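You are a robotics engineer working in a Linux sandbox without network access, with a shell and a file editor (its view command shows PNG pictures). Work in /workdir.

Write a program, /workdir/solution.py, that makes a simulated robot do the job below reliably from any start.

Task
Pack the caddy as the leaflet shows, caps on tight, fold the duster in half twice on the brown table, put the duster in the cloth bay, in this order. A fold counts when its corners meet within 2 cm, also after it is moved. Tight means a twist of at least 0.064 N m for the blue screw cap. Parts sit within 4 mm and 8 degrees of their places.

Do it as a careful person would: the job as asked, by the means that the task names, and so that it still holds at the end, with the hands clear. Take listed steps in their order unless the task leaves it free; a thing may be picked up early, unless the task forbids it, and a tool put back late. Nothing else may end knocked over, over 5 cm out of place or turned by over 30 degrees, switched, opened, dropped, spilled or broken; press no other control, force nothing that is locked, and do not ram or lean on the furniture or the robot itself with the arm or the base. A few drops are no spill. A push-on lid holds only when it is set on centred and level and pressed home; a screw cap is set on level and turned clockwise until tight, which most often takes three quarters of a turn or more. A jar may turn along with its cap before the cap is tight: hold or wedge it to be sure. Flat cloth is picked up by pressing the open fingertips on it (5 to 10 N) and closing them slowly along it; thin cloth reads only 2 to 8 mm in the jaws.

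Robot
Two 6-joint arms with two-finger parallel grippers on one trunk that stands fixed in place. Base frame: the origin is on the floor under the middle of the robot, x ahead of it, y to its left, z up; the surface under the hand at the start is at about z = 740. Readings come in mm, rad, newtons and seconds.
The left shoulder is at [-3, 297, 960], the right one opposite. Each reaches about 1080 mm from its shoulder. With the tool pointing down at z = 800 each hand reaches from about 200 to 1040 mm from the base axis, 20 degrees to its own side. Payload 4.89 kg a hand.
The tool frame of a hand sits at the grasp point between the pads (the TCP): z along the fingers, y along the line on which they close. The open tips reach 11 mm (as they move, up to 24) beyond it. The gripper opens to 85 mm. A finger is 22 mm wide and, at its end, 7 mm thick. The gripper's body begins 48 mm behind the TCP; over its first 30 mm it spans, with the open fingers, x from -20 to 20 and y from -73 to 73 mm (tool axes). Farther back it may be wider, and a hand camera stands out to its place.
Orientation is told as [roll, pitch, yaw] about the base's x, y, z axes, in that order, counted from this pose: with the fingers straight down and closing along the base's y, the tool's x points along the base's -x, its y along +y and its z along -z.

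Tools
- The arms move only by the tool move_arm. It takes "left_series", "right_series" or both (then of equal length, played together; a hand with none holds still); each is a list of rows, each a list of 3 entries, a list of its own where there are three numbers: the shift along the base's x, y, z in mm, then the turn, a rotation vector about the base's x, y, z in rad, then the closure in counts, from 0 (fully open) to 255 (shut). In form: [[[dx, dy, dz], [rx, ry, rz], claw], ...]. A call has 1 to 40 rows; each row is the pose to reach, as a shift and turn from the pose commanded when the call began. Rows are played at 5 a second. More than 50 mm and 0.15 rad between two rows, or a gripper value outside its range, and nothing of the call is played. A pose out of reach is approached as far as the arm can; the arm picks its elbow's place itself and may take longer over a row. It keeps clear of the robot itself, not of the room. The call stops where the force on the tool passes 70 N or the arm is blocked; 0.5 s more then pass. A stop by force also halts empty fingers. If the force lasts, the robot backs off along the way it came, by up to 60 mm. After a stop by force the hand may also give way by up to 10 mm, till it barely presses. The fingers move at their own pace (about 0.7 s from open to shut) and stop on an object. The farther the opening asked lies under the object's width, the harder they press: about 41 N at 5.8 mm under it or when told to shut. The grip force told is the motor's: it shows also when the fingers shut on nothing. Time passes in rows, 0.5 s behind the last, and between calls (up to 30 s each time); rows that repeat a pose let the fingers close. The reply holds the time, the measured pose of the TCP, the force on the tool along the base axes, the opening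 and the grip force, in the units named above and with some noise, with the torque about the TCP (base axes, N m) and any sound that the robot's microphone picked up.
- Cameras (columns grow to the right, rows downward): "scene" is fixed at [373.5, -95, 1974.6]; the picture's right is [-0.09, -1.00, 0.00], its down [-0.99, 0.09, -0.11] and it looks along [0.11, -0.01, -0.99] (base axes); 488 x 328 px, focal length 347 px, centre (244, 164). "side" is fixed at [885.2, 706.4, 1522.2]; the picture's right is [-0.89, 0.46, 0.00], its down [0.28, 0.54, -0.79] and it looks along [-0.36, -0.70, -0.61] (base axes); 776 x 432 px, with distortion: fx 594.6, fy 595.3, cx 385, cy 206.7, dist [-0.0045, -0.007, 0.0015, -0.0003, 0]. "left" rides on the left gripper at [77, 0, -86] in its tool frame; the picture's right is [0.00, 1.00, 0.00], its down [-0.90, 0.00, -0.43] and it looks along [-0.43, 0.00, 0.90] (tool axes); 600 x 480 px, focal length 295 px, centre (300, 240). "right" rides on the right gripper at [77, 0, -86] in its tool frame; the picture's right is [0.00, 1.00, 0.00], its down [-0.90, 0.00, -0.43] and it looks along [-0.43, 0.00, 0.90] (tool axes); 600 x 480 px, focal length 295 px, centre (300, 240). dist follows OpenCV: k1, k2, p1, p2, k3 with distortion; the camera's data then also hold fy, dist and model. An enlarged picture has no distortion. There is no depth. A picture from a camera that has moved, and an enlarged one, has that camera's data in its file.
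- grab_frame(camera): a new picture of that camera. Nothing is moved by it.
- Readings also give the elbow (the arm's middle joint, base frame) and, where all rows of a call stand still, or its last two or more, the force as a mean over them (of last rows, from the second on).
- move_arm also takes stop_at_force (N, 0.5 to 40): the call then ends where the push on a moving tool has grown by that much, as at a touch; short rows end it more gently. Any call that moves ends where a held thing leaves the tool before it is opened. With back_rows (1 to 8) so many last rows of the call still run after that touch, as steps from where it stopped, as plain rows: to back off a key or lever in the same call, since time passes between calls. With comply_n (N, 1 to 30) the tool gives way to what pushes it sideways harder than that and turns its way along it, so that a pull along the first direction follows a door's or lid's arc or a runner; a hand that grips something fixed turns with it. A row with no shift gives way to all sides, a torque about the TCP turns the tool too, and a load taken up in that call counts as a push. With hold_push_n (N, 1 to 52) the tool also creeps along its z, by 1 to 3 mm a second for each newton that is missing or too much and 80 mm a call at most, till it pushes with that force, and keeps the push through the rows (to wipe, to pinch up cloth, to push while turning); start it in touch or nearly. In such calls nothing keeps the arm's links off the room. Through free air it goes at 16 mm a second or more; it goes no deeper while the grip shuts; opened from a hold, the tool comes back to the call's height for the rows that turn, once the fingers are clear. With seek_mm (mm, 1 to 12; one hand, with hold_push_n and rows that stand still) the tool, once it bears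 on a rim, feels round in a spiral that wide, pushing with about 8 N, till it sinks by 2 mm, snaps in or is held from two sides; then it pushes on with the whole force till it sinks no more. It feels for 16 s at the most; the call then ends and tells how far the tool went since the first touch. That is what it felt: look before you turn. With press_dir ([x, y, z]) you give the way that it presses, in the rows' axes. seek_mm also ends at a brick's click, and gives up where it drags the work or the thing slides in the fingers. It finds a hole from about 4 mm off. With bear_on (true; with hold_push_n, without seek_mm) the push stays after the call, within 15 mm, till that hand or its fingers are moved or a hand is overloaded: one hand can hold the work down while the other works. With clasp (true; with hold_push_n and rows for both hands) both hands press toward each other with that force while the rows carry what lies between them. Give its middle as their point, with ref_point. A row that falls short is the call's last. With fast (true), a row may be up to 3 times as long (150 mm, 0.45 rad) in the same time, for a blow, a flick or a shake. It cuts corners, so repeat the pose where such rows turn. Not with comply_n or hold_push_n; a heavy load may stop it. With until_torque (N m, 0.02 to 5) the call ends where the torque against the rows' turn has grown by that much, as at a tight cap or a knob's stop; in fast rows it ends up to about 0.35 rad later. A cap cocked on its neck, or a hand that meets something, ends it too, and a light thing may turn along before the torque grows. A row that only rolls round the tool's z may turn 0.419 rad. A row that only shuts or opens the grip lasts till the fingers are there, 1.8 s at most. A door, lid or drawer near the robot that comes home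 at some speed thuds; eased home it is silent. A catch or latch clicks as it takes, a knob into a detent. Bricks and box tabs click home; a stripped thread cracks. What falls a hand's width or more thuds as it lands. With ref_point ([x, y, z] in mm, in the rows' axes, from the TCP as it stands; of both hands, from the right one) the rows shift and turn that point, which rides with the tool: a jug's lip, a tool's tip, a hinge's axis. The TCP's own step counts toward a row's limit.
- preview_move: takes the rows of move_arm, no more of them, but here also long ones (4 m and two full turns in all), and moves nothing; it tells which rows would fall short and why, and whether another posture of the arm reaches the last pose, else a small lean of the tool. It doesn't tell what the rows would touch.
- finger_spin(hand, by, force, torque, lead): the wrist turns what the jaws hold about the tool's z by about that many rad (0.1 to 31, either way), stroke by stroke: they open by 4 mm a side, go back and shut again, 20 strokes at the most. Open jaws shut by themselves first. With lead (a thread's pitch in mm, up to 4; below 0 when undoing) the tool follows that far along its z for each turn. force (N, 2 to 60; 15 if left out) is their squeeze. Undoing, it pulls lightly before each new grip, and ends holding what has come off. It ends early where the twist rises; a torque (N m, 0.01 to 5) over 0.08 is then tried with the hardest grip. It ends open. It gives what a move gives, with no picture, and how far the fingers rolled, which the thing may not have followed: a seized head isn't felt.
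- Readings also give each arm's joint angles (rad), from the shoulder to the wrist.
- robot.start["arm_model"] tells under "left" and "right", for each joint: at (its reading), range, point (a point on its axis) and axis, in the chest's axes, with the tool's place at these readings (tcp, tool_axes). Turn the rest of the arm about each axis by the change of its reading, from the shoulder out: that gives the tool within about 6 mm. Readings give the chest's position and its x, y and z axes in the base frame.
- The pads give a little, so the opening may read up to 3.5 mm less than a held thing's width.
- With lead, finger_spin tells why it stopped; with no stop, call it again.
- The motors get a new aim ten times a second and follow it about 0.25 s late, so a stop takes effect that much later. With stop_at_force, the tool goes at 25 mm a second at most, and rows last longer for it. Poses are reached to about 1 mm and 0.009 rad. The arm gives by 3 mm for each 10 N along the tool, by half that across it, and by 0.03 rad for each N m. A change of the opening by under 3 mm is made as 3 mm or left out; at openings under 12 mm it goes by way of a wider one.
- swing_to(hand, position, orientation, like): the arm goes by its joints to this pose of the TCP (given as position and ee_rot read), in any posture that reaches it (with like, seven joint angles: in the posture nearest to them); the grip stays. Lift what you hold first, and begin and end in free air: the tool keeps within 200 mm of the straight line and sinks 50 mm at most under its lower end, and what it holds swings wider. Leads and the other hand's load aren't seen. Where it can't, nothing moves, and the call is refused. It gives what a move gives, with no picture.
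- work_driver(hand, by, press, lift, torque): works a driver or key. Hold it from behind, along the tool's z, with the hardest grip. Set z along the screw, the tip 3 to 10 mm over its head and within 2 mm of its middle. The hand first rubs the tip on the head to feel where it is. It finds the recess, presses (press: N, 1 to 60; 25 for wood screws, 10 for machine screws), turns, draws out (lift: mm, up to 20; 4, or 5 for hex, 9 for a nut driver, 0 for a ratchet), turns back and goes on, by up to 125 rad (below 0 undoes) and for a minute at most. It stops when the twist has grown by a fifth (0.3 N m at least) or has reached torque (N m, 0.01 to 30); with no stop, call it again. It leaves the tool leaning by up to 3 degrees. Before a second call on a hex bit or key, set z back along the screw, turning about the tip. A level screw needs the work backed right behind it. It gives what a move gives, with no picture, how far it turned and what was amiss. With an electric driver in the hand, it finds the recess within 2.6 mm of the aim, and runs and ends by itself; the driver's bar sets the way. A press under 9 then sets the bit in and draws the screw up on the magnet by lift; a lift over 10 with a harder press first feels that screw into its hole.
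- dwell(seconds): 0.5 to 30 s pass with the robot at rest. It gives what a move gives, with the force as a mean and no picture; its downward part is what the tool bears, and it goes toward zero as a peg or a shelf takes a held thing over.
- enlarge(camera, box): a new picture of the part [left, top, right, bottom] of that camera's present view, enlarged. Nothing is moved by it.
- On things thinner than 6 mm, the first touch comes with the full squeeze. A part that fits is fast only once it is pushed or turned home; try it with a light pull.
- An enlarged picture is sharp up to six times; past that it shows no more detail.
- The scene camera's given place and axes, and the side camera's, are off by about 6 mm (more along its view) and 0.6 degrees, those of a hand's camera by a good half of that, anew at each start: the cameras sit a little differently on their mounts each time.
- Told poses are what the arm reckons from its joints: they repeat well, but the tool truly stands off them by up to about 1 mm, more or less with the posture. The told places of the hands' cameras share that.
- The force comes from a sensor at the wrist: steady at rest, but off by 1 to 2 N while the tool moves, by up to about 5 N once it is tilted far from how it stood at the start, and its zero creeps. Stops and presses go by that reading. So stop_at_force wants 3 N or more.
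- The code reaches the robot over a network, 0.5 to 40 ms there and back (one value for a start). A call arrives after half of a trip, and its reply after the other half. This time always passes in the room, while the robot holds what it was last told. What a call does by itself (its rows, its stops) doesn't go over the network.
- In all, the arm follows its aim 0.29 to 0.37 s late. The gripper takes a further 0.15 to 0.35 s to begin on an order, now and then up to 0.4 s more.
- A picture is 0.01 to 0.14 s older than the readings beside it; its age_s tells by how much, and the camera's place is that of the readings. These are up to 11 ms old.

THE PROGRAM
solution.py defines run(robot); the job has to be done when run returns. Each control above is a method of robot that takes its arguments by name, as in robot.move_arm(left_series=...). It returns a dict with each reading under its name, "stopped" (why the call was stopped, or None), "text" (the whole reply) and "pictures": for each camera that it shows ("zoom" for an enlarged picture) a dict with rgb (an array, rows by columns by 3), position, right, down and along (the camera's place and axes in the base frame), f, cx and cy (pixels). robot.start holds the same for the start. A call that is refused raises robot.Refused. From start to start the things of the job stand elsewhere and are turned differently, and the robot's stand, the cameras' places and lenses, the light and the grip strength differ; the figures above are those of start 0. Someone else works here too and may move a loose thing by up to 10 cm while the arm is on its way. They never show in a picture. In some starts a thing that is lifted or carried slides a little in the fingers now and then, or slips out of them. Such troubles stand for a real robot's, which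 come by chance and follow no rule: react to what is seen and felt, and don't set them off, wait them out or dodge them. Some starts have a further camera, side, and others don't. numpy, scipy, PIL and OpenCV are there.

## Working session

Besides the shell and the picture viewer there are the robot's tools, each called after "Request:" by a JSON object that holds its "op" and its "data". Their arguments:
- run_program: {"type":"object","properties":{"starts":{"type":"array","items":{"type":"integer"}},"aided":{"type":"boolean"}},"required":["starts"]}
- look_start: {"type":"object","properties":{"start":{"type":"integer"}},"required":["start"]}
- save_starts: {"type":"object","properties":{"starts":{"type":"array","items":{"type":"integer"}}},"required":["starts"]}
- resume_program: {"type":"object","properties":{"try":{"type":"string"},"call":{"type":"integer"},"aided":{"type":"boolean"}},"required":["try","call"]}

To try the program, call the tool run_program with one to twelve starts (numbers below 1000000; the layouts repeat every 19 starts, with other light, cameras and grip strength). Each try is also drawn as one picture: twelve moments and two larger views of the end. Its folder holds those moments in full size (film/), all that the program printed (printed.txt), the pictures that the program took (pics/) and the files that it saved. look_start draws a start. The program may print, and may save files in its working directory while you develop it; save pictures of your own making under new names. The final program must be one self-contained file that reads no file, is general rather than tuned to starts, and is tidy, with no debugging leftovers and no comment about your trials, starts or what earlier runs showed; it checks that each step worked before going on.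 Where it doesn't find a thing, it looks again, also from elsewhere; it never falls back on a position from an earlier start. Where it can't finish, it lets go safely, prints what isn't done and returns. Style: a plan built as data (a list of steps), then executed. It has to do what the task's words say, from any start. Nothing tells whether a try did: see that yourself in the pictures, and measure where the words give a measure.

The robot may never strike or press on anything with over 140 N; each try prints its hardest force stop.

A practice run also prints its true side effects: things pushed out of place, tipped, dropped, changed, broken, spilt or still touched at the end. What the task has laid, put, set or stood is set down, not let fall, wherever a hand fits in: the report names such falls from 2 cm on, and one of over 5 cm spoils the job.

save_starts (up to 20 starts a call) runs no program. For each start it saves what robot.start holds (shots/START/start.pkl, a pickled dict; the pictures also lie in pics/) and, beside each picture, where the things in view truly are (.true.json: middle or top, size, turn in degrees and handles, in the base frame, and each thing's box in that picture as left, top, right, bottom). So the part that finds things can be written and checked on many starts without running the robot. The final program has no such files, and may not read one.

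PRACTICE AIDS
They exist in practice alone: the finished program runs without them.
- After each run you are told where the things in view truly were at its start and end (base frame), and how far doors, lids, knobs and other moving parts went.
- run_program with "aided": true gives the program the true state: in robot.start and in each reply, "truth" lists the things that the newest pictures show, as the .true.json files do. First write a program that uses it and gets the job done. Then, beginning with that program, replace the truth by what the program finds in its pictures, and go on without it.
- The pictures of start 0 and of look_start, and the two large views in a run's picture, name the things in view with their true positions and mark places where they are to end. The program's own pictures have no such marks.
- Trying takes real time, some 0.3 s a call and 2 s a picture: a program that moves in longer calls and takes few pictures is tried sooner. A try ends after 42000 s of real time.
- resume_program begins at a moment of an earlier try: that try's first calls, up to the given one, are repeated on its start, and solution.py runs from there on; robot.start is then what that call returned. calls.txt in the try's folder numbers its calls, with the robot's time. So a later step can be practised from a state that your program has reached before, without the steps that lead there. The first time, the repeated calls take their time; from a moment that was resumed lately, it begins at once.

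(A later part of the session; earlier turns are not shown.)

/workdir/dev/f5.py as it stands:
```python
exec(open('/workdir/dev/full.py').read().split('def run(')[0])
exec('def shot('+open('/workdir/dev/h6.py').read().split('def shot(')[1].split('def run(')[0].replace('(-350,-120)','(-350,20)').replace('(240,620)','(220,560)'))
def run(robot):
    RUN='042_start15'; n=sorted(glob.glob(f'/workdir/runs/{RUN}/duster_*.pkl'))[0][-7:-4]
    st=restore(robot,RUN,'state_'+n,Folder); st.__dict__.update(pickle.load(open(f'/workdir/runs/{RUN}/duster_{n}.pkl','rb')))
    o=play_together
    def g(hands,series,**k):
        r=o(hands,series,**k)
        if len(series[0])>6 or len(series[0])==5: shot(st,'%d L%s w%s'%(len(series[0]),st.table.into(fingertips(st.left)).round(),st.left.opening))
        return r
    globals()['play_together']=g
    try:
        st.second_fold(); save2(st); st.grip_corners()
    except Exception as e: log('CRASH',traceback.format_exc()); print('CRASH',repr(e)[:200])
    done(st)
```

```bash
cd /workdir; cat src/50_station.py src/90_plan.py
```

```text
# ------------------------------------------------------------------------- what is where, and room

WALL_GAP = 8.0          # between the table's right edge and the wall
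LEAFLET_SLOPE = 0.35    # the leaflet stands behind the caddy and leans back by this much
LEAFLET_HEIGHT = 270.0
REST_HEIGHT = 19.0      # axis of a brush on the brush rest
REST_MIDDLE = 55.0      # from a brush's end to the middle between the rest's two cradles
SURE, LIKELY = 0.5, 0.3 # scores of a part that is found
ROOMY = 10.0            # clearance beyond this is worth nothing more
#                    point looked at (caddy frame), distance, yaw, lean
CALIBRATION_VIEWS = [((0, -60, 24), 290, 0, 0), ((0, -60, 24), 240, -150, 10), ((0, -100, 24), 230, -90, -25),
                     ((0, -60, 24), 220, 0, -20), ((0, -100, 24), 230, 90, 30), ((-60, 100, 24), 350, 0, 0)]
SURVEY_VIEWS = [((-150, -70, 0), 380, 0, 5), ((-150, 190, 0), 380, 0, 5), ((-150, -60, 0), 360, -90, -10),
                ((-40, -60, 0), 400, 0, 10), ((-100, 330, 0), 420, 0, 0), ((-200, 60, 0), 330, 60, 15)]
CADDY_VIEWS = [((0, -20, 24), 400, 0, 10), ((0, 40, 24), 400, 60, 15)]


class Station:
    """Both hands, and what is known of the table and the things on it."""

    def __init__(self, robot):
        self.robot = robot
        self.left, self.right = Hand(robot, "left"), Hand(robot, "right")
        self.parts = make_parts()
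        self.caddy = None
        self.table = None               # a frame on the table, where the caddy first stood
        self.wall = -CADDY.HALF_Y - 60  # the wall's y in that frame, until it is measured
        self.front, self.far_end = -CADDY.HALF_X - 230, 600.0  # the table's front and left edges, likewise
        self.back = CADDY.HALF_X + 4    # the leaflet's foot is at least this far back

    @property
    def table_z(self):
        return self.table.p[2]

    def things(self, but=()):
        return [(p.shape, p.pose) for name, p in self.parts.items() if p.pose is not None and name not in but]

    def screens(self, pose, *but):
        """The things that may hide something at a pose."""
        return [(s, p) for s, p in self.things(but) + [(CADDY, self.caddy)] if norm((p.p - pose.p)[:2]) < 260]

    def on_table(self, points, margin):
        u, v, _ = np.moveaxis(self.table.into(points), -1, 0)
        return (u > self.front + margin) & (v > self.wall + WALL_GAP + margin) & (v < self.far_end - margin)

    def on_floor(self, points):
        """The places on the table or the caddy that lie under points."""
        return points * (1, 1, 0) + np.multiply.outer(self.table_z + CADDY.floor(self.caddy.into(points)), EZ)

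    def room_distance(self, points):
        """Distance of points from the wall and from the space that the leaflet may take."""
        u, v, h = np.moveaxis(self.table.into(points), -1, 0)
        face = (self.back + LEAFLET_SLOPE * np.minimum(h, LEAFLET_HEIGHT) - u) * 0.94
        return np.minimum(v - self.wall, np.maximum(face, np.maximum(h - LEAFLET_HEIGHT, v - 350)))

    def distance(self, points, but=()):
        nearest = np.minimum(self.room_distance(points), CADDY.distance(self.caddy.into(points)))
        for shape, pose in self.things(but):
            nearest = np.minimum(nearest, shape.distance(pose.into(points)))
        return nearest

    def clearance(self, hand, poses, opening, but=(), load=None):
        """Free room round the hand, its arm and its load (points in the tool frame) at each pose."""
        p, R = np.array([x.p for x in poses]), np.array([x.R for x in poses])

        def placed(points):
            return p[:, None] + np.einsum("nij,kj->nki", R, points)

        fingers = finger_points(opening) if load is None else np.vstack([finger_points(opening), load])
        balls = gripper_balls(opening)
        centres = placed(balls[:, :3])
        body = np.minimum(self.distance(centres, but), centres[..., 2] - self.table_z) - balls[:, 3]
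        arm, _, easy = hand.posture(p, R)
        arm = np.minimum(self.distance(arm, but), arm[..., 2] - self.table_z - 80) - ARM_RADIUS
        tips = self.distance(placed(fingers), but) + 2
        return np.where(easy, np.minimum(np.minimum(tips.min(axis=1), body.min(axis=1)), arm.min(axis=1)), -99.0)

    def route(self, hand, start, goal, opening, load=None, least_rise=0.0):
        """Corners of a way from start to goal: up, across at the least height that is free, and down."""
        other, away = self.left if hand is self.right else self.right, self.table.R[:, 1]

        def room_at(poses):
            return np.minimum(self.clearance(hand, poses, opening, load=load), hand.gap_to(other, poses, opening) - 10)

        ends = min(room_at([start, goal]).min(), 14.0)
        low, high = sorted((start.p[2], goal.p[2]))
        levels = [(high + least_rise + rise, rise) for rise in (0, 25, 50, 80, 120, 160)]
        levels += [(z, 400 + high - z) for z in np.arange(high - 50, max(low + least_rise, self.table_z + 170), -50)]
        best, best_room = None, -np.inf
        ways = itertools.product(levels, (0, 50, 110, 180), (False, True))
        for (z, _), aside, upright in sorted(ways, key=lambda way: way[0][1] + way[1] + 170 * way[2]):
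            up, over = (x.raised(z - x.p[2]) for x in (start, goal))
            detour = [Pose(x.p + away * aside, swing(x.axis, -EZ) @ x.R if upright else x.R) for x in (up, over)]
            corners = [up, *detour, over, goal]
            across = [x for a, b in zip(corners[:3], corners[1:4]) for x in hand.path(a, b, 20.0)]
            from_end = np.min([[norm(x.p - e.p) + 150 * norm(rotvec(x.R @ e.R.T)) for x in across] for e in (up, over)], axis=0)
            room = (room_at(across) - np.minimum(14.0, ends - 1 + from_end / 10)).min()
            if room > best_room:
                best, best_room = corners, room
            if room >= 0:
                break
        if best_room < -9:
            raise Failed("no free way for the hand")
        return [b for a, b in zip([start] + best, best) if norm(a.p - b.p) + 100 * norm(a.R - b.R) > 0.5] or [goal]

    def travel(self, goal, opening=None, hand=None, rest=2):
        """Take an empty hand to a pose."""
        hand = hand or self.right
        stopped = hand.go(*self.route(hand, hand.pose, goal, max(hand.opening, opening or 0)), opening=opening, rest=rest, step=45)
        if stopped:
            raise Failed(f"the {hand.name} hand did not get there: {stopped}")

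    def viewpoint(self, target, distance, yaw, lean):
        """A pose of the right hand, clear of the room, whose camera has the target above the fingers."""
        R = self.table.R @ tool_axes(yaw, lean)
        eye = target - distance * R @ CAMERA_ON_HAND.R @ unit([0, -0.17, 1])
        pose = Pose(eye - R @ CAMERA_ON_HAND.p, R)
        pose = pose.raised(max(0.0, self.table_z + 175 - pose.p[2]))
        shifts = sorted(itertools.product((0, -40, -80, -130, 50), range(0, 150, 20), (0, 30, 60)), key=norm)
        poses = [pose.shifted(self.table.R @ s) for s in shifts]
        room = self.clearance(self.right, poses, 85.0)
        return poses[int(np.argmax(np.minimum(room, 15)))]

    def look_from(self, target, distance, yaw, lean):
        self.travel(self.viewpoint(self.table.out(target), distance, yaw, lean), opening=85)
        return self.right.look()

    # ---- the caddy and the table

    def spot_caddy(self, pictures):
        """The caddy's rough pose from the first picture that shows all of it."""
        for picture in pictures:
            view = View(picture)
            count, labels, stats, _ = cv2.connectedComponentsWithStats(view.mask("teal").astype(np.uint8))
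            for label in 1 + np.argsort(-stats[1:, cv2.CC_STAT_AREA])[:3]:
                mask = cv2.morphologyEx((labels == label).astype(np.uint8), cv2.MORPH_OPEN, np.ones((3, 3), np.uint8))
                pixels = np.argwhere(mask)[:, ::-1] + 0.5
                if len(pixels) < 200:
                    continue
                middle, size, angle = cv2.minAreaRect(view.on_level(pixels, TABLE_Z + 20)[:, :2].astype(np.float32))
                if abs(max(size) - 2 * CADDY.HALF_Y - 8) < 30 and abs(min(size) - 2 * CADDY.HALF_X - 8) < 35:
                    yaw = (angle + (90 if size[0] > size[1] else 0) + 90) % 180 - 90
                    return Pose(np.array([*middle, TABLE_Z]), turn(EZ * math.radians(yaw)))
        return None

    def park_left(self):
        hand = self.left
        high = max(hand.pose.p[2], TABLE_Z + 330)
        hand.go(hand.pose.raised(high - hand.pose.p[2]), Pose(np.array([420.0, 520.0, high]), DOWN), opening=85, step=45)

    def find_caddy(self):
        pictures = self.robot.start["pictures"]
        self.caddy = self.spot_caddy([pictures[c] for c in ("scene", "right", "side", "left") if c in pictures])
        self.park_left()
        for x, y in ((400, -380), (520, -300), (420, -150)):
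            if self.caddy is None:
                self.right.go(Pose(np.array([x, y, TABLE_Z + 380]), DOWN), rest=2)
                self.caddy = self.spot_caddy([self.robot.grab_frame(camera=c)["pictures"][c] for c in ("right", "scene")])
        if self.caddy is None:
            raise Failed("the caddy was not found")
        self.table = self.caddy

    def calibrate_camera(self):
        """Measure the caddy's pose and the right camera's true mount, from several sides and one touch."""
        hand, sightings, span = self.right, [], 28
        deck = [(x, y, CADDY.DECK_Z) for x in (-CADDY.HALF_X, CADDY.HALF_X) for y in (-CADDY.HALF_Y, CADDY.DIVIDE_Y)]
        for target, *where in CALIBRATION_VIEWS:
            self.travel(self.viewpoint(self.caddy.out(target), *where), opening=85, rest=4)
            view = hand.look_at(self.caddy.out(deck), span)
            middle = self.caddy.out(np.mean(deck, axis=0))
            pose, _ = fit([view], CADDY, self.caddy, [slide(EX, span), slide(EY, span), tip(EZ, span / 7)], pivot=middle)
            pose, quality = fit([view], CADDY, pose, [slide(EX, 3), slide(EY, 3), slide(EZ, 6), tip(EZ, 0, 2),
                                                     tip(EX, 0, 1), tip(EY, 0, 1)], pivot=middle)
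            if quality > 0.45:
                sightings.append((view, *edge_matches(view, CADDY, pose)))
                hand.mount, self.caddy, _ = calibrate(sightings, self.caddy)
                self.table, span = self.caddy, 14
        if len(sightings) < 3:
            raise Failed("the caddy could not be measured")
        spot = self.caddy @ Pose(CADDY.BARE_DECK + EZ * (finger_reach(0) + 7), DOWN)
        self.travel(spot.raised(40), opening=0, rest=0)
        hand.go(spot, step=20)
        touched = hand.creep(-14 * EZ, 1.0, 3.5)
        deck_z = hand.pose.p[2] - finger_reach(0) if touched else None
        hand.go(spot.raised(60))
        hand.mount, self.caddy, misfit = calibrate(sightings, self.caddy, deck_z)
        self.table = self.caddy
        if misfit > 1.0:
            raise Failed("the views of the caddy disagree")

    def follow_caddy(self, pose):
        """Take a new pose of the caddy, and of what stands in it."""
        for part in self.parts.values():
            if part.packed:
                part.pose = pose @ self.caddy.inverse() @ part.pose
        self.caddy = pose

    def caddy_in_place(self, view, others):
        """Whether the caddy's floor shows in a picture where it should."""
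        points = self.caddy.out(CADDY.TOP)
        seen = view.sees(points, others)
        return seen.sum() < 10 or view.shows("teal", points[seen]).mean() > 0.8

    def find_caddy_again(self):
        """Measure the caddy anew from above, after it has been moved."""
        for where in CADDY_VIEWS:
            self.travel(self.viewpoint(self.table.out(where[0]), *where[1:]))
            view, best = self.right.look(), (self.caddy, 0.0)
            shifts = np.array([(x, y, 0.0) for x in range(-130, 131, 6) for y in range(-130, 131, 6)])
            for angle in (0, -8, 8, -16, 16):
                start = Pose(self.caddy.p, turn(EZ * math.radians(angle)) @ self.caddy.R)
                cover = view.shows("teal", start.out(CADDY.TOP) + shifts[:, None]).mean(axis=1)
                freedoms = [slide(EX, 14), slide(EY, 14), tip(EZ, 5)]
                best = max(best, fit([view], CADDY, start.shifted(shifts[np.argmax(cover)]), freedoms), key=second)
            if best[1] > 0.45:
                return self.follow_caddy(best[0])
        raise Failed("the caddy was not found")

    def table_edge(self, views, us, vs, axis):
        """Where the brown ends in a grid of places, along us (axis 0) or vs (axis 1)."""
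        points = self.table.out(np.stack(np.broadcast_arrays(us[:, None], vs, 0.0), axis=-1))
        votes = sum((view.sees(points) & ~view.shows("yellow", points)) * (view.shows("brown", points) - 0.3) for view in views)
        return (us, vs)[axis][np.argmax(np.cumsum(votes.sum(axis=1 - axis)))]

    def measure_table(self, views):
        """Find the table's front edge and its right edge, behind which the wall stands."""
        self.front = self.table_edge(views, np.arange(-CADDY.HALF_X - 30, -420, -1.0), np.arange(-200.0, 300, 10), 0)
        across = np.arange(-CADDY.HALF_Y - 30, -380, -1.0)
        self.wall = self.table_edge(views, np.arange(self.front + 20, 100, 8), across, 1) - WALL_GAP

    # ---- the parts

    def postures(self, part, standing):
        """The ways a part can rest: (axes, offset of its foot from the spot on the floor under its middle)."""
        if standing:
            return [(np.eye(3), np.zeros(3))]
        shape = part.shape
        heights = [shape.radius] if part.stands else [REST_HEIGHT, part.width / 2 + 1]
        return [(frame_along(heading(a)), EZ * h - heading(a) * shape.height / 2) for a in range(0, 360, 10) for h in heights]

    def refine(self, name, views, pose, span):
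        """Fit a resting part near a pose. Gives the pose and a score from its edges and colours."""
        shape, others = self.parts[name].shape, self.screens(pose, name)
        freedoms = [slide(EX, span), slide(EY, span)] + ([] if pose.upward else [tip(EZ, min(span, 6))])
        pose, quality = fit(views, shape, pose, freedoms, others, pivot=pose.out(EZ * shape.height / 2))
        colour, shown = colour_match(views, shape, pose.p[None], pose.R, others)
        return pose, float(quality * colour[0] * min(1.0, shown[0] / 0.5))

    def search(self, name, views, standing):
        """Look for a part all over the table. Gives the likeliest pose, or None, and its score."""
        part = self.parts[name]
        shape, others = part.shape, self.things([name])
        for view in views if "slate" in shape.colours else ():  # wall, floor and gripper are as dark as the part
            points = view.on_level(view.pixels(), self.table_z)
            view.mask("slate")[~(self.on_table(points, 5) & view.sees(points))] = False
        spots = np.stack(np.broadcast_arrays(np.arange(self.front + 8, CADDY.HALF_X + 10, 4)[:, None],
                                             np.arange(self.wall + 22, self.far_end, 4), 0.0), axis=-1).reshape(-1, 3)
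        spots = self.on_floor(self.table.out(spots))
        postures = self.postures(part, standing)
        middles = spots + postures[0][1] + postures[0][0][:, 2] * shape.height / 2
        girth = 0.6 * float(shape.radius_at(shape.height / 2))
        likely = np.any([view.sees(middles) & view.shows(c, middles) for view in views for c in set(shape.skin[3])], axis=0)
        for other, pose in others:
            likely &= other.distance(pose.into(middles)) > girth
        spots = spots[likely]
        if not len(spots):
            return None, 0.0
        scores = np.array([colour_match(views, shape, spots + offset, R)[0] for R, offset in postures])
        core = np.linspace(girth, shape.height - girth, 7)[:, None] * EZ
        for row, (R, offset) in zip(scores, postures):
            row *= CADDY.distance(self.caddy.into((spots + offset)[:, None] + core @ R.T)).min(axis=1) > girth - 0.5
        heights = np.array([offset[2] for _, offset in postures])
        best = None, 0.0
        for _ in range(12):
            i, j = np.unravel_index(np.argmax(scores), scores.shape)
            if scores[i, j] < max(0.4, best[1]):
                break
            scores[np.ix_(heights == heights[i], np.linalg.norm(spots - spots[j], axis=1) < 14)] = 0
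            best = max(best, self.refine(name, views, Pose(spots[j] + postures[i][1], postures[i][0]), 7), key=second)
        return best

    def survey(self):
        """Find the caddy, the wall and all the parts."""
        self.find_caddy()
        self.calibrate_camera()
        views = [self.look_from(*where) for where in SURVEY_VIEWS[:3]]
        self.measure_table(views)
        for name, part in self.parts.items():
            pose, score = self.search(name, views, part.stands)
            part.pose = pose if score > SURE else None
        for name, part in self.parts.items():
            if part.pose is None:
                self.find_again(name)

    def find_again(self, name):
        """Look for a part from one place after another, also for one that has fallen over."""
        part, views, best = self.parts[name], [], (None, 0.0)
        part.pose = None
        for where in SURVEY_VIEWS:
            views = views[-2:] + [self.look_from(*where)]
            if len(views) > 1:
                best = max(best, *(self.search(name, views, standing) for standing in {part.stands, False}), key=second)
            if best[1] > SURE:
                break
        if best[1] < LIKELY:
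            raise Failed(f"the {name} was not found")
        part.pose = best[0]

    def gone(self, view):
        """The loose parts that should show in a picture where they were, and don't."""
        names = []
        for name, part in self.parts.items():
            if part.pose is not None and not part.packed:
                colour, shown = colour_match([view], part.shape, part.pose.p[None], part.pose.R, self.things([name]), spill=0)
                if shown[0] > 0.6 and colour[0] < 0.35:
                    names.append(name)
        return names


# ---------------------------------------------------------------------------------------- plan

CONTAINERS = {"swab tube": "far right", "polish jar": "middle right", "dust blower": "middle left",
              "spray can": "near right", "dropper bottle": "near left"}

#       what is to be done, the method that does it, its arguments
PLAN = [
    ("find the things", "survey", ()),
    ("make room for the hand", "make_room", (CONTAINERS,)),
    *((f"stand the {name} in its pocket", "seat", (name, seat)) for name, seat in CONTAINERS.items()),
    ("press the green cap on the swab tube", "push_cap", ("green cap", "swab tube", 66.0)),
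    ("press the red cap on the spray can", "push_cap", ("red cap", "spray can", 83.0)),
    ("screw the blue cap on the dropper bottle", "screw_cap", ("blue cap", "dropper bottle", 75.0)),
    ("stand the black brush in the right socket", "seat", ("black brush", "right socket")),
    ("stand the blue brush in the left socket", "seat", ("blue brush", "left socket")),
    ("find the duster and the table's end", "measure_table_end", ()),
    ("fold the duster in half", "first_fold", ()),
    ("turn the duster lengthwise", "turn_strip", ()),
    ("fold the duster in half again", "second_fold", ()),
    ("turn the duster's corners to the table's edge", "turn_square", ()),
    ("lay the duster in the cloth bay", "stow_duster", ()),
    ("see that the duster lies within the bay", "check_bay", ()),
]
IN_ANY_ORDER = ("seat", "push_cap", "screw_cap")  # one of these may go ahead while an earlier one is blocked
ATTEMPTS = 4


def attempt(worker, method, *arguments):
    """Run a step once. Gives what went wrong, or None."""
    try:
        getattr(worker, method)(*arguments)
    except (Failed, ValueError, worker.robot.Refused) as trouble:
        return trouble
    return None


def carry_out(worker, plan):
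    """Work through the steps, trying again where one fails. Gives those that are not done."""
    to_do, blocked, failures = list(plan), [], []
    while to_do:
        step = next((step for step in to_do if step not in blocked), None)
        if step is None or (blocked and step[1] not in IN_ANY_ORDER) or failures.count(step) == ATTEMPTS:
            break
        what, method, arguments = step
        trouble = attempt(worker, method, *arguments)
        if trouble is None:
            to_do.remove(step)
            blocked.clear()
            continue
        print(f"Could not {what}: {trouble}.")
        if isinstance(trouble, Blocked):
            blocked.append(step)
        else:
            failures.append(step)
            attempt(worker, "recover")
    return to_do


def run(robot):
    not_done = carry_out(Folder(robot), PLAN)
    if not_done:
        print("Not done: " + "; ".join(what for what, _, _ in not_done) + ".")
    else:
        print("The caddy is packed, and the duster lies folded in the cloth bay.")
```

```bash
cd /workdir; head -c 29000 src/60_packing.py
```

```text
# ------------------------------------------------------------------------------------- packing

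class Lost(Failed):
    """The part is no longer in the jaws."""


class Blocked(Failed):
    """The step cannot be done until something else has been."""


#        of the tool from a part's axis, in degrees
LEANS = sorted({side * lean for side in (1, -1) for lean in (0, 10, 20, 29, 37, 45, 60, 75, 90, 105, 120, 135, 160, 180)}, key=abs)
CAP_LEANS = [lean for lean in LEANS if abs(lean) < 40]  # so that a cap is last taken standing, when its top shows
MOST_LEAN = 50.0      # of the tool from the vertical
BITES = (18.0, 9.0)   # from the fingertips to where the pads bear
PAD_HALF_WIDTH = 11.0
CARRY_HEIGHT = 45.0   # of a part's foot over the table: just clear of the brushes on their rest
HOLLOW = 0.2          # a cap whose inside is this much darker than its rim shows its open end
TIGHT = 0.064         # N m at which the screw cap counts as tight
CAP_TOE = 7.0         # the fingertips grip the screw cap this far above its rim's place when it is home
STROKE_STEP = 0.12
MOST_TURNS = 5
TRIES = 4


def spins(pose):
    """A round part's pose, turned about its own axis in all the ways that keep its y level."""
    return [Pose(pose.p, pose.R @ turn(EZ * math.radians(a))) for a in range(0, 360, 10 if pose.upward else 180)]


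def snap_heard(reply):
    return any(line.startswith("heard") and "snap" in line for line in reply["text"].splitlines())


def lean_of(tool):
    return degrees_between(tool.axis, -EZ)


class Packer(Station):
    """Takes the parts with the right hand and puts them where they belong."""

    def __init__(self, robot):
        super().__init__(robot)
        self.held = None          # name of the part in the jaws
        self.hold = None          # its pose in the tool frame
        self.held_opening = None  # what the opening read when it was gripped
        self.origin = None        # where it was taken from

    # ---- choosing a grip

    def grip(self, part, lean, at, bite, poses):
        """The tool's pose in the part's frame, and how long a line the pads touch.

        The pads bear on the part at height `at`, at most `bite` from their tips: less, where the
        fingers would touch the floor with the part at one of the poses.
        """
        sine, cosine = abs(math.sin(math.radians(lean))), math.cos(math.radians(lean))
        for pose in poses:
            if pose.upward:
                height = at if pose.upward > 0 else part.shape.height - at
                bite = min(bite, (height - part.toe - PAD_HALF_WIDTH * sine) / max(abs(cosine), 0.01))
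            else:
                local = self.caddy.into(pose.out(EZ * at))
                depth = min(13.0, local[2] - CADDY.floor(local) - 1.8)
                bite = min(bite, (depth - PAD_HALF_WIDTH * abs(cosine)) / max(sine, 0.01))
        along = np.arange(-30.0, 30.0)
        touch = ((np.abs(along * sine) < PAD_HALF_WIDTH) & (bite + along * cosine > 0)
                 & (part.shape.radius_at(at + along) > part.width / 2 - 1))
        R = tool_axes(0, lean)
        return Pose(EZ * at - R[:, 2] * (finger_reach(part.width) - bite), R), float(touch.sum())

    def room_above(self, tools, opening, but):
        """The least clearance on the way straight down to each tool pose."""
        rises = (0, 20, 45, 80)
        room = self.clearance(self.right, [tool.raised(r) for tool in tools for r in rises], opening, but)
        return np.where([lean_of(tool) < MOST_LEAN for tool in tools], room.reshape(-1, len(rises)).min(axis=1), -99.0)

    def placement(self, name, hold, goal, near=None):
        """The best tool pose that brings a part, held so, to its goal, and the clearance there."""
        tools = [pose @ hold.inverse() for pose in spins(goal)]
        room = self.room_above(tools, self.parts[name].release, [name])
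        roll = self.right.posture(np.array([t.p for t in tools]), np.array([t.R for t in tools]))[1]
        away = [norm(rotvec(t.R @ near.R.T)) if near else 0.0 for t in tools]
        i = np.argmax(np.minimum(room, ROOMY) + 0.02 * np.minimum(room, 40) - 0.6 * np.array(away) - 0.4 * np.abs(roll))
        return tools[i], room[i]

    def choose_grip(self, name, start, goal, leans=LEANS, least_room=0.0):
        """How to take a part from start so that it can be put at goal: (score, its pose, grip, opening), or None."""
        part, options = self.parts[name], []
        upward, balls = start.upward or goal.upward, gripper_balls(part.width)
        at = part.grip_at if start.upward == goal.upward else max(part.grip_at, 17.0)  # leaning pads bear with a corner
        at = {1: at, -1: part.shape.height - at, 0: min(part.shape.height / 2, REST_MIDDLE)}[upward]
        for lean, bite in itertools.product(leans, BITES):
            grip, touch = self.grip(part, lean, at, bite, (start, goal))
            poses, ends = ([pose for pose in spins(end) if lean_of(pose @ grip) < MOST_LEAN] for end in (start, goal))
            if not (poses and ends) or touch < 7 or (part.shape.distance(grip.out(balls[:, :3])) - balls[:, 3]).min() < 2.5:
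                continue
            target, room_there = self.placement(name, grip.inverse(), goal)
            away = np.array([norm(rotvec((pose @ grip).R @ target.R.T)) for pose in poses])
            for gap in (20, 13, 8) if room_there > least_room else ():
                opening = min(85.0, part.width + gap)
                room = np.minimum(self.room_above([pose @ grip for pose in poses], opening, [name]), room_there)
                score = (np.minimum(room, ROOMY) + 0.02 * np.minimum(room, 40) + 0.2 * gap + 0.15 * min(touch, 25)
                         - 0.04 * (lean_of(target) + lean_of(poses[0] @ grip)) - 0.4 * away + (lean <= 0))
                options += [(score[i], poses[i], grip, opening) for i in np.flatnonzero(room > least_room)]
        return max(options, key=lambda option: option[0], default=None)

    def stopovers(self, name, upward):
        """Free places in the empty cloth bay for a part: standing (1), lying (0) or upside down (-1)."""
        part, bay = self.parts[name], self.caddy @ Pose(CADDY.BAY)
        if upward:
            poses = [bay @ Pose(np.array([x, y, 0.0])) for y in (55, 0) for x in (-45, 15)]
            poses = poses if upward > 0 else [part.reversed(pose) for pose in poses]
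        else:
            back, up = part.shape.height / 2 + 12, EZ * part.width / 2
            poses = [bay @ Pose(up - back * heading(a), frame_along(heading(a))) for a in (-135, 180, 135, 90, -90, -45)]
        return [pose for pose in poses if all(shape.distance(at.into(pose.out(part.shape.rings))).min() > 25
                                              for shape, at in self.things([name]))]

    # ---- taking and carrying

    def notice_moves(self, trusted):
        """Look whether the loose parts are still in their places; find those that are not. Tells whether any moved.

        Those that turn up where they were join the set of trusted ones, which are not doubted again.
        """
        view = self.right.look()
        caddy_moved = not self.caddy_in_place(view, self.things())
        missed = {name: self.parts[name].pose for name in self.gone(view) if name not in trusted}
        if caddy_moved:
            self.find_caddy_again()
        for name in missed:
            self.parts[name].pose = None
        for name, pose in missed.items():
            self.find_again(name)
            if norm(self.parts[name].pose.p - pose.p) < 4:
                trusted.add(name)
        return caddy_moved or bool(missed)

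    def look_closely(self, name):
        """Measure a resting part from near by. Gives its pose and a score.

        A cap that has tumbled looks much alike in all its postures from afar, so they are compared here.
        """
        part, shape = self.parts[name], self.parts[name].shape
        view = self.right.look_at(part.pose.out(shape.rings), 14)
        found = self.refine(name, [view], part.pose, 12)
        if not part.hollow:
            return found
        if found[1] < 0.7 or not found[0].upward:
            spot = self.on_floor(found[0].out(EZ * shape.height / 2))
            starts = [Pose(spot + offset, R) for standing in (True, False) for R, offset in self.postures(part, standing)]
            fits = [self.refine(name, [view], pose, 8) for pose in starts + [part.reversed(starts[0])]]
            best = max(fits, key=lambda f: f[1] * overlap(view, shape, f[0]) ** 4)
            found = found if degrees_between(best[0].axis, found[0].axis) < 8 else best
        pose, score = found
        upright = part.reversed(pose) if pose.upward < 0 else pose
        if pose.upward and (hollowness(view, shape, upright) > HOLLOW) != (pose.upward < 0):
            pose = part.reversed(pose)
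        return pose, score

    def take(self, name, goal, leans=LEANS):
        """Grip a part so that it can be put at goal. Tells whether there was such a grip."""
        hand, part, trusted = self.right, self.parts[name], set()
        for _ in range(TRIES + 1):
            if part.pose is None:
                self.find_again(name)
            choice = self.choose_grip(name, part.pose, goal, leans)
            if choice is None:
                return False
            _, part.pose, grip, opening = choice
            tool = part.pose @ grip
            rise = part.pose.out(part.shape.rings)[:, 2].max() + 18 - tool.out(finger_points(opening))[:, 2].min()
            self.travel(tool.raised(rise), opening, rest=3)
            if self.notice_moves(trusted):
                continue
            pose, score = self.look_closely(name)
            as_thought = norm(pose.p - part.pose.p) < 6 and degrees_between(pose.axis, part.pose.axis) < 12
            part.pose = pose if score > 0.2 else None
            if part.pose is None or not as_thought:
                continue
            tool = pose @ grip
            hand.go(tool.raised(rise - 8), step=12)
            if hand.creep(tool.p - hand.pose.p, 5.0, 5) or hand.go(tool, rest=1):
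                hand.go(tool.raised(rise))
                continue
            hand.set_opening(part.width - part.squeeze, 5)
            if not -part.give < hand.opening - part.width < 2.5:
                hand.set_opening(opening)
                hand.go(tool.raised(rise))
                continue
            self.held, self.held_opening, self.origin, part.pose = name, hand.opening, pose, None
            self.note_hold(hand.pose.inverse() @ pose, 0.0)
            return True
        part.pose = None
        raise Failed(f"the {name} could not be gripped")

    def note_hold(self, hold, play):
        """Keep how the part sits in the jaws, which draw it to their middle but for some play."""
        axis = unit(hold.axis * (1, 0, 1))
        self.hold = Pose(np.clip(hold.p, (-np.inf, -play, -np.inf), (np.inf, play, np.inf)), np.c_[np.cross(EY, axis), EY, axis])

    def look_at_held(self, *more):
        points = (self.right.pose @ self.hold).out(self.parts[self.held].shape.rings)
        return self.right.look_at(np.vstack([points, *more]), 14)

    def look_again_at_hold(self, view):
        """Follow the held part if a picture shows clearly that it has slid down in the fingers, or tipped."""
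        hand, part = self.right, self.parts[self.held]
        pose, across = hand.pose @ self.hold, hand.pose.R[:, 1]
        shape = Squeezed(part.shape, min(1.0, (hand.opening + 0.7) / part.width))
        pads = pose.out(EZ * pose.into(hand.pose.out(EZ * (finger_reach(hand.opening) - 12)))[2])
        #          what the fit has to gain, its freedoms
        guesses = [(0.0, [slide(EZ, 0, 0.3), tip(across, 0, 0.3)]), (0.04, [slide(EZ, 20, 6), tip(across, 0, 0.5)])]
        if part.stands:  # a slender part looks much the same when it tips toward the camera
            guesses.append((0.25, [slide(EZ, 14, 6), tip(across, 12, 4)]))
        fits = [(fit([view], shape, pose, [slide(across, 0, 0.5), *freedoms], self.screens(pose), pads), gain)
                for gain, freedoms in guesses]
        pose, quality = max(fits, key=lambda f: f[0][1] - f[1])[0]
        if quality > 0.4:
            self.note_hold(hand.pose.inverse() @ pose, 1.0)

    def check_hold(self, stopped=None):
        if self.right.opening < self.held_opening - 3.2 or "left the tool" in (stopped or ""):
            raise Lost(f"the {self.held} slipped out of the jaws")
        if stopped:
            raise Failed(f"the hand was stopped with the {self.held}: {stopped}")

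    def carry(self, goal):
        """Bring the held part to a pose."""
        hand, part = self.right, self.parts[self.held]
        tool, room = self.placement(self.held, self.hold, goal, near=hand.pose)
        if room < -3:
            raise Failed(f"there is no room for the hand with the {self.held}")
        load = self.hold.out(part.shape.rings)
        lifts = [self.table_z + CARRY_HEIGHT - pose.out(load)[:, 2].min() for pose in (hand.pose, tool)]
        corners = self.low_stretch(hand.pose.raised(lifts[0]), tool, load) if lifts[0] > 0 > lifts[1] + 20 else []
        start = corners[-1] if corners else hand.pose
        corners += self.route(hand, start, tool, hand.opening, load, max(0.0, min(lifts)))
        self.check_hold(hand.go(*corners, rest=3))

    def low_stretch(self, start, goal, load):
        """The part of the way to a high goal over which an upright load can stay low, so that it cannot fall far."""
        way = (goal.p - start.p) * (1, 1, 0)
        alongs = np.arange(0, norm(way) + 1, 10)
        poses = [start.shifted(unit(way) * along) for along in alongs]
        room = self.clearance(self.right, poses, self.right.opening, load=load)
        free = int(np.argmin(np.r_[room > np.minimum(12, room[0] - 1 + alongs / 20), False]))
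        return [start, poses[free - 4]] if free > 6 and (start @ self.hold).upward else []

    def move_held(self, pose, **options):
        """Take the held part straight to a pose near by, whatever its spin there."""
        now = self.right.pose @ self.hold
        goal = Pose(pose.p, swing(now.axis, pose.axis) @ now.R)
        self.check_hold(self.right.go(goal @ self.hold.inverse(), **options))

    def above(self, goal):
        """How far the held part's foot is above a goal."""
        return float((self.right.pose @ self.hold).p[2] - goal.p[2])

    def let_go(self, pose):
        """Open the jaws, with the part resting at pose, and rise clear of it."""
        hand, part = self.right, self.parts[self.held]
        part.pose, self.held = pose, None
        hand.ease()
        hand.set_opening(part.release, 5)
        top = pose.out(part.shape.rings)[:, 2].max()
        hand.go(hand.pose.raised(top + 18 - hand.pose.out(finger_points(hand.opening))[:, 2].min()), rest=2, step=25)

    def set_down(self, goal):
        """Put the held part down on whatever is under it."""
        self.carry(goal.raised(20))
        self.look_again_at_hold(self.look_at_held())
        self.move_held(goal.raised(12), step=10)
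        self.right.creep(-18 * EZ, 1.5, 3)
        self.let_go(goal)

    def stop_over(self, name, goal, leans):
        """Put a part down where, and the way up that, it is a step nearer to a goal. Tells whether it could."""
        part = self.parts[name]
        last = 1 if part.stands else 0
        for upward in range(last, min(part.pose.upward, last) - 1, -1):
            for stopover in self.stopovers(name, upward):
                if (upward < last or self.choose_grip(name, stopover, goal, leans, 2.0)) and self.take(name, stopover):
                    self.set_down(stopover)
                    return True
        return False

    def take_for(self, name, goal, leans=LEANS):
        """Grip a part for a goal, by way of stopovers if the hand cannot get at it as it is."""
        for _ in range(5):
            if self.take(name, goal, leans):
                return
            if not self.stop_over(name, goal, leans):
                break
        raise Blocked(f"the hand cannot get at the {name}")

    # ---- the steps

    def seat_pose(self, seat):
        x, y, _, _, floor = CADDY.SEATS[seat]
        return self.caddy @ Pose(np.array([x, y, floor]))

    def make_room(self, seats):
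        """Take caps out of corners that the hand could not get into once the containers stand in their seats."""
        caps = [name for name in self.parts if "cap" in name and not self.parts[name].packed]
        loose = {name: self.parts[name].pose for name in seats}
        for name, seat in seats.items():
            self.parts[name].pose = self.seat_pose(seat)
        shut_in = [name for name in caps if not self.choose_grip(name, self.parts[name].pose, self.stopovers(name, 1)[0], LEANS, 5.0)]
        for name, pose in loose.items():
            self.parts[name].pose = pose
        for name in shut_in:
            stopover = self.stopovers(name, 1)[0]
            if self.take(name, stopover):
                self.set_down(stopover)

    def take_aim(self, target):
        """Measure the held part and the caddy near a target in one picture. Gives the picture."""
        view = self.look_at_held(circle(target, 45, 8)[0])
        self.look_again_at_hold(view)
        others = self.things() + [(self.parts[self.held].shape, self.right.pose @ self.hold)]
        pose, quality = fit([view], CADDY, self.caddy, [slide(EX, 5), slide(EY, 5), tip(EZ, 0, 0.1)], others, target)
        if quality > 0.5:
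            self.follow_caddy(pose)
        elif not self.caddy_in_place(self.right.look(), others):
            raise Failed("the caddy has been moved")
        return view

    def lower_onto(self, goal):
        """Bring the held part over a goal and lower it until it touches."""
        self.move_held(goal.raised(self.above(goal)), step=6, rest=1)
        self.right.creep(-EZ * (self.above(goal) + 6), 2.0, 4)
        self.check_hold()

    def seat(self, name, seat):
        """Stand a part in its pocket or socket."""
        hand, part = self.right, self.parts[name]
        depth = CADDY.SEATS[seat][3] - CADDY.SEATS[seat][4]
        if part.pose is not None and norm(part.pose.p - self.seat_pose(seat).p) < 3 and self.confirm(name):
            return
        self.take_for(name, self.seat_pose(seat))
        for miss in (0, 0, 4, -4):  # pictures tell least about the part's distance from the camera
            self.carry(self.seat_pose(seat).raised(depth + 16))
            self.take_aim(self.seat_pose(seat).p + EZ * depth)
            goal = self.seat_pose(seat)
            self.lower_onto(goal.shifted(np.cross(hand.pose.R[:, 1], EZ) * miss))
            if self.above(goal) > depth - 6:
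                hand.push(10, seek_mm=5)
            elif self.above(goal) > 2:
                hand.push(12)
            self.check_hold()
            if self.above(goal) < 11:  # short of the floor by a little only if it has slid in the fingers
                self.let_go(goal)
                if not self.confirm(name):
                    raise Failed(f"the {name} does not sit right")
                return
            hand.ease()
            hand.go(hand.pose.raised(max(5.0, depth + 16 - self.above(goal))), step=12)
        raise Failed(f"the {name} does not go into its place")

    def confirm(self, name):
        """Check that a part sits where it was put: from where the hand is, and if need be from the side."""
        part = self.parts[name]
        freedoms = [slide(EX, 2, 1), slide(EY, 2, 1), slide(EZ, 8, 2)]
        for where in (None, (260, 0, -20), (260, 70, 25)):
            if where:
                self.travel(self.viewpoint(part.pose.out(EZ * part.shape.height / 2), *where))
            view = self.right.look_at(part.pose.out(part.shape.rings), 14)
            others = self.screens(part.pose, name)
            pose, quality = fit([view], part.shape, part.pose, freedoms, others)
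            colour = colour_match([view], part.shape, pose.p[None], pose.R, others)[0][0]
            if quality > 0.35 and colour > 0.25 and norm(pose.p - part.pose.p) < 3.5:
                part.packed = True
                return True
        part.pose, part.packed = None, False
        return False

    def bring_cap(self, name, onto, height, leans):
        """Set a cap on its container, centred and level. Gives the pose that it has when it is home."""
        hand, body = self.right, self.parts[onto]
        if not body.packed:
            raise Blocked(f"the {onto} is not in its pocket")
        self.take_for(name, body.pose.raised(height), leans)
        self.carry(body.pose.raised(body.shape.height + 14))
        view = self.take_aim(body.pose.out(EZ * height))
        others = self.screens(body.pose, onto) + [(self.parts[name].shape, hand.pose @ self.hold)]
        pose, quality = fit([view], body.shape, body.pose, [slide(EX, 2, 0.3), slide(EY, 2, 0.3)], others)
        goal = (pose if quality > 0.5 else body.pose).raised(height)
        self.lower_onto(goal)
        if self.above(goal) > 9.3:
            raise Failed(f"the {name} does not go over the neck")
        return goal

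    def feel_top(self, point):
        """Set the shut fingertips lightly on a cap. Gives how far above a point they touch."""
        hand = self.right
        tips = hand.pose.out(finger_points(0))
        lowest = tips[tips[:, 2] < tips[:, 2].min() + 1.5].mean(axis=0)
        over = hand.pose.shifted(point - lowest)
        hand.go(over.raised(25), opening=0, rest=3, step=15)
        hand.go(over.raised(12), step=12)
        hand.creep(-17 * EZ, 1.2, 3.5)
        return hand.pose.p[2] - over.p[2]

    def press_on(self, point):
        """Press on a cap with the shut fingertips. Tells whether its top is down at a point then."""
        hand = self.right
        proud = self.feel_top(point)
        level = hand.pose.p[2] - proud
        snapped = any(snap_heard(hand.push(force)) for force in (25, 38, 50))
        hand.ease()
        return snapped or -2.5 < hand.pose.p[2] - level < 1.8

    def lift_off(self):
        self.right.go(self.right.pose.raised(30), opening=60, rest=3)

    def push_cap(self, name, onto, height):
        """Set a cap on and press it home."""
        hand = self.right
        goal = self.bring_cap(name, onto, height, CAP_LEANS)
        snapped = snap_heard(hand.reply) or any(snap_heard(hand.push(force)) for force in (10, 21))
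        self.let_go(goal)
        if not snapped:
            snapped = self.press_on(goal.out(EZ * self.parts[name].shape.height))
            self.lift_off()
        if not snapped or not self.confirm(name):
            self.parts[name].pose = None
            raise Failed(f"the {name} is not home")

    def stroke(self, axis, way):
        """Poses that turn the hand about an upright axis (way -1: clockwise) as far as the wrist and the room allow."""
        hand = self.right
        poses = [hand.pose.turned(turn(EZ * way * STROKE_STEP * i), axis) for i in range(1, 45)]
        free = self.clearance(hand, poses, self.parts[self.held].width + 9, [self.held, "dropper bottle"]) > 1
        return poses[:max(int(np.argmin(np.r_[free, False])) - 3, 0)]

    def regrip_cap(self, goal):
        """Let go of the screw cap, turn back, and grip it again, well above the bottle's shoulder.

        Gives what the twist reads while there is none.
        """
        hand, cap = self.right, self.parts[self.held]
        hand.ease()
        hand.set_opening(cap.width + 9)
        hand.go(Pose(goal.p + EZ * (CAP_TOE + finger_reach(cap.width)), hand.pose.R), step=6)
        hand.follow(self.stroke(goal.p, 1))
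        slack = np.mean([hand.stay(1)["right_wrist_torque"][2] for _ in range(4)])
        hand.set_opening(0, 5)
        self.check_hold()
        return slack

    def screwing_push(self):
        """A push that keeps the bottle from turning along, yet lets the fingers keep their hold on the cap."""
        return float(np.clip(0.45 * self.right.grip_force, 8, 16))

    def screw_cap(self, name, onto, height):
        """Screw a cap on, pressing down so that the bottle stays put, until the twist is well over TIGHT."""
        hand, cap = self.right, self.parts[name]
        if cap.packed:  # it sits on the bottle already
            goal = cap.pose
            self.travel(self.placement(name, self.hold, goal)[0].raised(cap.shape.height + 20), cap.width + 9)
            self.held = name
            self.regrip_cap(goal)
        else:
            goal = self.bring_cap(name, onto, height, (0,))
        turned, tight = 0.0, False
        try:
            while not tight and turned < MOST_TURNS * 2 * math.pi:
                stroke = self.stroke(goal.p, -1)
                hand.push(self.screwing_push(), 3)
                stopped = hand.follow(stroke, hold_push_n=self.screwing_push(), until_torque=1.2 * TIGHT)
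                turned += 2.0 if stopped else max(STROKE_STEP * len(stroke), 2.0)
                slack = self.regrip_cap(goal)
                tight = (stopped or turned > MOST_TURNS * math.pi) and self.tighten(goal, slack)
        finally:
            self.let_go(goal)
            cap.packed = True
        proud = self.feel_top(goal.out(EZ * cap.shape.height))
        self.lift_off()
        if not tight or proud > 2 or not self.confirm(name):
            raise Failed(f"the {name} is not home and tight")

    def tighten(self, goal, slack):
        """Turn on in small steps. Tells whether the twist has stayed high enough over the last few."""
        hand, force, twists = self.right, self.screwing_push(), [0.0] * 3
        hand.push(force, 4)
        while len(twists) < 11 and np.mean(twists[-3:]) < 1.6 * TIGHT:
            hand.follow([hand.pose.turned(turn(-EZ * 0.02 * i), goal.p) for i in range(1, 6)], hold_push_n=force)
            if hand.pose.p[2] - finger_reach(hand.opening) < goal.p[2]:  # the fingers may bear on the bottle
                break
            twists.append(hand.torque[2] - slack)
        return np.mean(twists[-3:]) > 1.2 * TIGHT

    def recover(self):
        """After a step has gone wrong: put down what is still held, and get the hand out of the way."""
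        hand = self.right
        hand.ease()
        if self.held:
            part, name = self.parts[self.held], self.held
            try:
                self.check_hold()
                hand.go(hand.pose.raised(25), step=12)
                self.set_down(self.origin)
            except Failed:
                self.held, self.parts[name].pose = None, None
                hand.set_opening(part.release)
        hand.go(hand.pose.raised(max(0.0, self.table_z + 190 - hand.pose.p[2])), step=20)
        if not self.caddy_in_place(self.look_from(*CADDY_VIEWS[0]), self.things()):
            self.find_caddy_again()
```

```bash
cd /workdir; tail -c +29001 src/60_packing.py; cat dev/full.py tools/f5.py tools/f6.py tools/lg.sh
```

```text
import json,glob,traceback
def corners(): return np.array(TRUE['duster']['own_corners'])
def layout():
    for s in range(19):
        for f in glob.glob(f'/workdir/shots/{s}/pics/*.true.json'):
            d=json.load(open(f))
            for t in (d if isinstance(d,list) else d.get('things',d)):
                if t['name']=='duster' and 'duster' in TRUE and np.abs(np.array(t['own_corners'])-corners()).max()<2.5: return s
def show(st,tag):
    if 'duster' not in TRUE: return log('##',tag)
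    c=corners(); d=c[:,None]-c; D=TRUE['duster']
    log('##',tag,'3d %.0f'%np.linalg.norm(d,axis=-1).max(),'c1',st.table.into(c[1]).round().astype(int).tolist(),'rel',(c[[2,3,0]]-c[1]).round().astype(int).tolist(),'top',int(D['top_z']),'open',D['lies_open'],'w',st.right.opening)
wrap_after(Folder,'find_duster',lambda s,r,*a: show(s,'seen %dx%d'%(norm(r.ahead),norm(r.leftward))))
wrap_after(Folder,'hook_poses',lambda s,r,*a: log('hook',a[0].name,'z',r[0][:,2],'x',r[0][:,0],r[1],s.table.into(r[2][2])))
wrap_after(Folder,'hook',lambda s,r,*a: log('hooked',s.left.opening,s.right.opening))
wrap_after(Folder,'corner_seen',lambda s,r,*a: log('corner_seen',r,'true c1',s.table.into(corners()[1]) if 'duster' in TRUE else ''))
wrap_after(Folder,'pinch',lambda s,r,*a: log('pinched',s.left.opening,s.right.opening))
wrap_after(Folder,'tow',lambda s,r,*a: pk('towed'))
wrap_after(Folder,'measure_table_end',lambda s,r,*a: log('far_end',s.far_end,'front',s.front,'lane',s.lane))
wrap_after(Sheet,'misfit',lambda s,r,*a: log('misfit',float(r)))
ST=[None]
def pk(tag):
    st=ST[0]
    if 'duster' not in TRUE: return log('P',tag,'w',st.left.opening,st.right.opening)
    st.right.look(); c=st.table.into(corners()); f=lambda p:'(%d,%d,%d)'%tuple(np.round(p))
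    log('P',tag,'c1',f(c[1]),'rel',*[f(c[i]-c[1]) for i in(2,3,0)],'3d %.0f'%np.linalg.norm(c[:,None]-c,axis=-1).max(),'R',f(st.table.into(fingertips(st.right))-c[1]),'w',st.left.opening,st.right.opening,'Fy %.1f'%st.right.force[1],'x',st.left.pose.R[0,0],st.right.pose.R[0,0])
_m=move_upper_fingers
def move_upper_fingers(hands,tips,tools,openings):
    if len(openings[0])==5: pk('down')
    return _m(hands,tips,tools,openings)
def quick(st):
    st.find_caddy(); st.calibrate_camera(); st.wall=-257; st.front=-315
    for n,p in st.parts.items():
        t=TRUE.get(TN[n])
        if t and p.stands: p.pose=Pose(np.r_[t['centre'][:2],740.])
def save2(st):
    save(st,'state_%03d'%NCALL[0]); pickle.dump(dict(duster_at=st.duster_at),open('duster_%03d.pkl'%NCALL[0],'wb'))
def variant(s):
    V=eval(open('/workdir/dev/variant').read()).get(s,{}); log('layout',s,V)
    for k,v in V.items():
        globals()[k]=v
def attempt(st,m,*a):
    if m!='recover': log('=====',[w for w,mm,aa in PLAN if mm==m and aa==a][0])
    try: getattr(st,m)(*a)
    except (Failed,ValueError,st.robot.Refused) as e:
        log('FAILED' if m!='recover' else 'RECOVER FAILED',e,'' if isinstance(e,Failed) else traceback.format_exc()); return e
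    if m!='recover': save2(st)
    if m=='survey': report(st)
def steps(st,plan):
    ST[0]=st; rest=carry_out(st,plan)
    if rest: log('GAVE UP',rest[0][0]); print('GAVE UP',rest[0][0])
    elif 'duster' in TRUE: log('## end',st.bay.into(TRUE['duster']['centre']))
def run(robot):
    st=Folder(Spy(robot)); variant(layout())
    try: steps(st,PLAN)
    except Exception as e: log('CRASH',traceback.format_exc()); print('CRASH',repr(e)[:200])
    finally: done(st)
import sys,glob,re,numpy as np
for pre in sys.argv[1:]:
  for r in sorted(glob.glob(f'/workdir/runs/{pre}_*')):
    try: L=open(r+'/log.txt').read().split('\n'); src=open(r+'/solution.py').read()
    except Exception: continue
    m=re.search(r'FIRST_FOLD_SHORT = (\([^)]*\))',src); lay=[l.split('layout')[1] for l in L if '] layout' in l]
    seen=[l for l in L if '## seen' in l]; out=[]; st=0
    def rel(l): return np.array(eval(l.split('rel ')[1].split(' top')[0]))
    f1=[l for l in seen if 300<float(l.split('3d ')[1].split()[0])<345]
    f2=[l for l in seen if float(l.split('3d ')[1].split()[0])<100]
    s=r.split('/')[-1]+(lay[0] if lay else '')+' '+(m.group(1) if m else '')
    if f1: a=rel(f1[0]); s+=' | R %3d,%3d L %3d,%3d'%(a[0][0],a[0][1],*(a[1]-a[2])[:2])
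    for l in ([f2[0],f2[-1]] if f2 else []):
        a=rel(l); s+=' | '+' '.join('%3d,%3d'%tuple(x[:2]) for x in a)+' =%s'%l.split('3d ')[1].split()[0]
    print(s)
import sys,glob,re,numpy as np
num=lambda s:[float(x) for x in re.findall(r'-?\d+\.?\d*',s)]
rows=[]
for pre in sys.argv[1:]:
  for r in sorted(glob.glob(f'/workdir/runs/{pre}_*')):
    try: L=open(r+'/log.txt').read().split('\n')
    except Exception: continue
    I=[i for i,l in enumerate(L) if '] P down' in l]
    if not I: continue
    i=I[0]; b=[l for l in L[:i] if '## seen' in l][-1]; a=[l for l in L[i:] if '## seen' in l][0]
    hk=[l for l in L[:i] if '] hook ' in l][-1]; tilt=round(np.degrees(np.arccos(-num(hk.split(' z ')[1])[2])))
    hw=[num(l.split('hooked')[1]) for l in L[:i] if 'hooked' in l][-1]
    def cs(l): v=np.array(num(l.split(' c1 ')[1])[:12]).reshape(4,3); return v[0],v[1:]
    (b1,br),(d1,dr),(a1,ar)=cs(b),cs(L[i]),cs(a); R=np.array(num(L[i].split(' R ')[1])[:3])
    f=lambda v:','.join('%3d'%x for x in v)
    rows.append((tilt,r.split('/')[-1].replace('start','')+' t%d w%.0f,%.0f'%(tilt,*hw)+' c3-c0 '+f((br[1]-br[2])[:2])+' |drag '+f((d1-b1)[:2])+' |R '+f(R[:2])+' |c3-R '+f(dr[1]-R)+' c0-R '+f(dr[2]-R)+' |flop '+f((ar[1]-dr[1])[:2])+' '+f((ar[2]-dr[2])[:2])+' |end '+' '.join(f(x[:2]) for x in ar)))
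for t,s in sorted(rows): print(s)
#!/bin/bash
# lg.sh run [from] [to]
sed 's/ ax \[0\. 0\. 1\.\]//g; s/, .press_dir.: \[0, 0, -1\]//; s/stopped in row [0-9]* (right hand): //; s/  */ /g' /workdir/runs/$1/log.txt | awk -v a=${2:-0} -v b=${3:-9999} '{n=substr($1,2)+0; if(n>=a&&n<=b)print}' | cut -c1-${W:-210}
```

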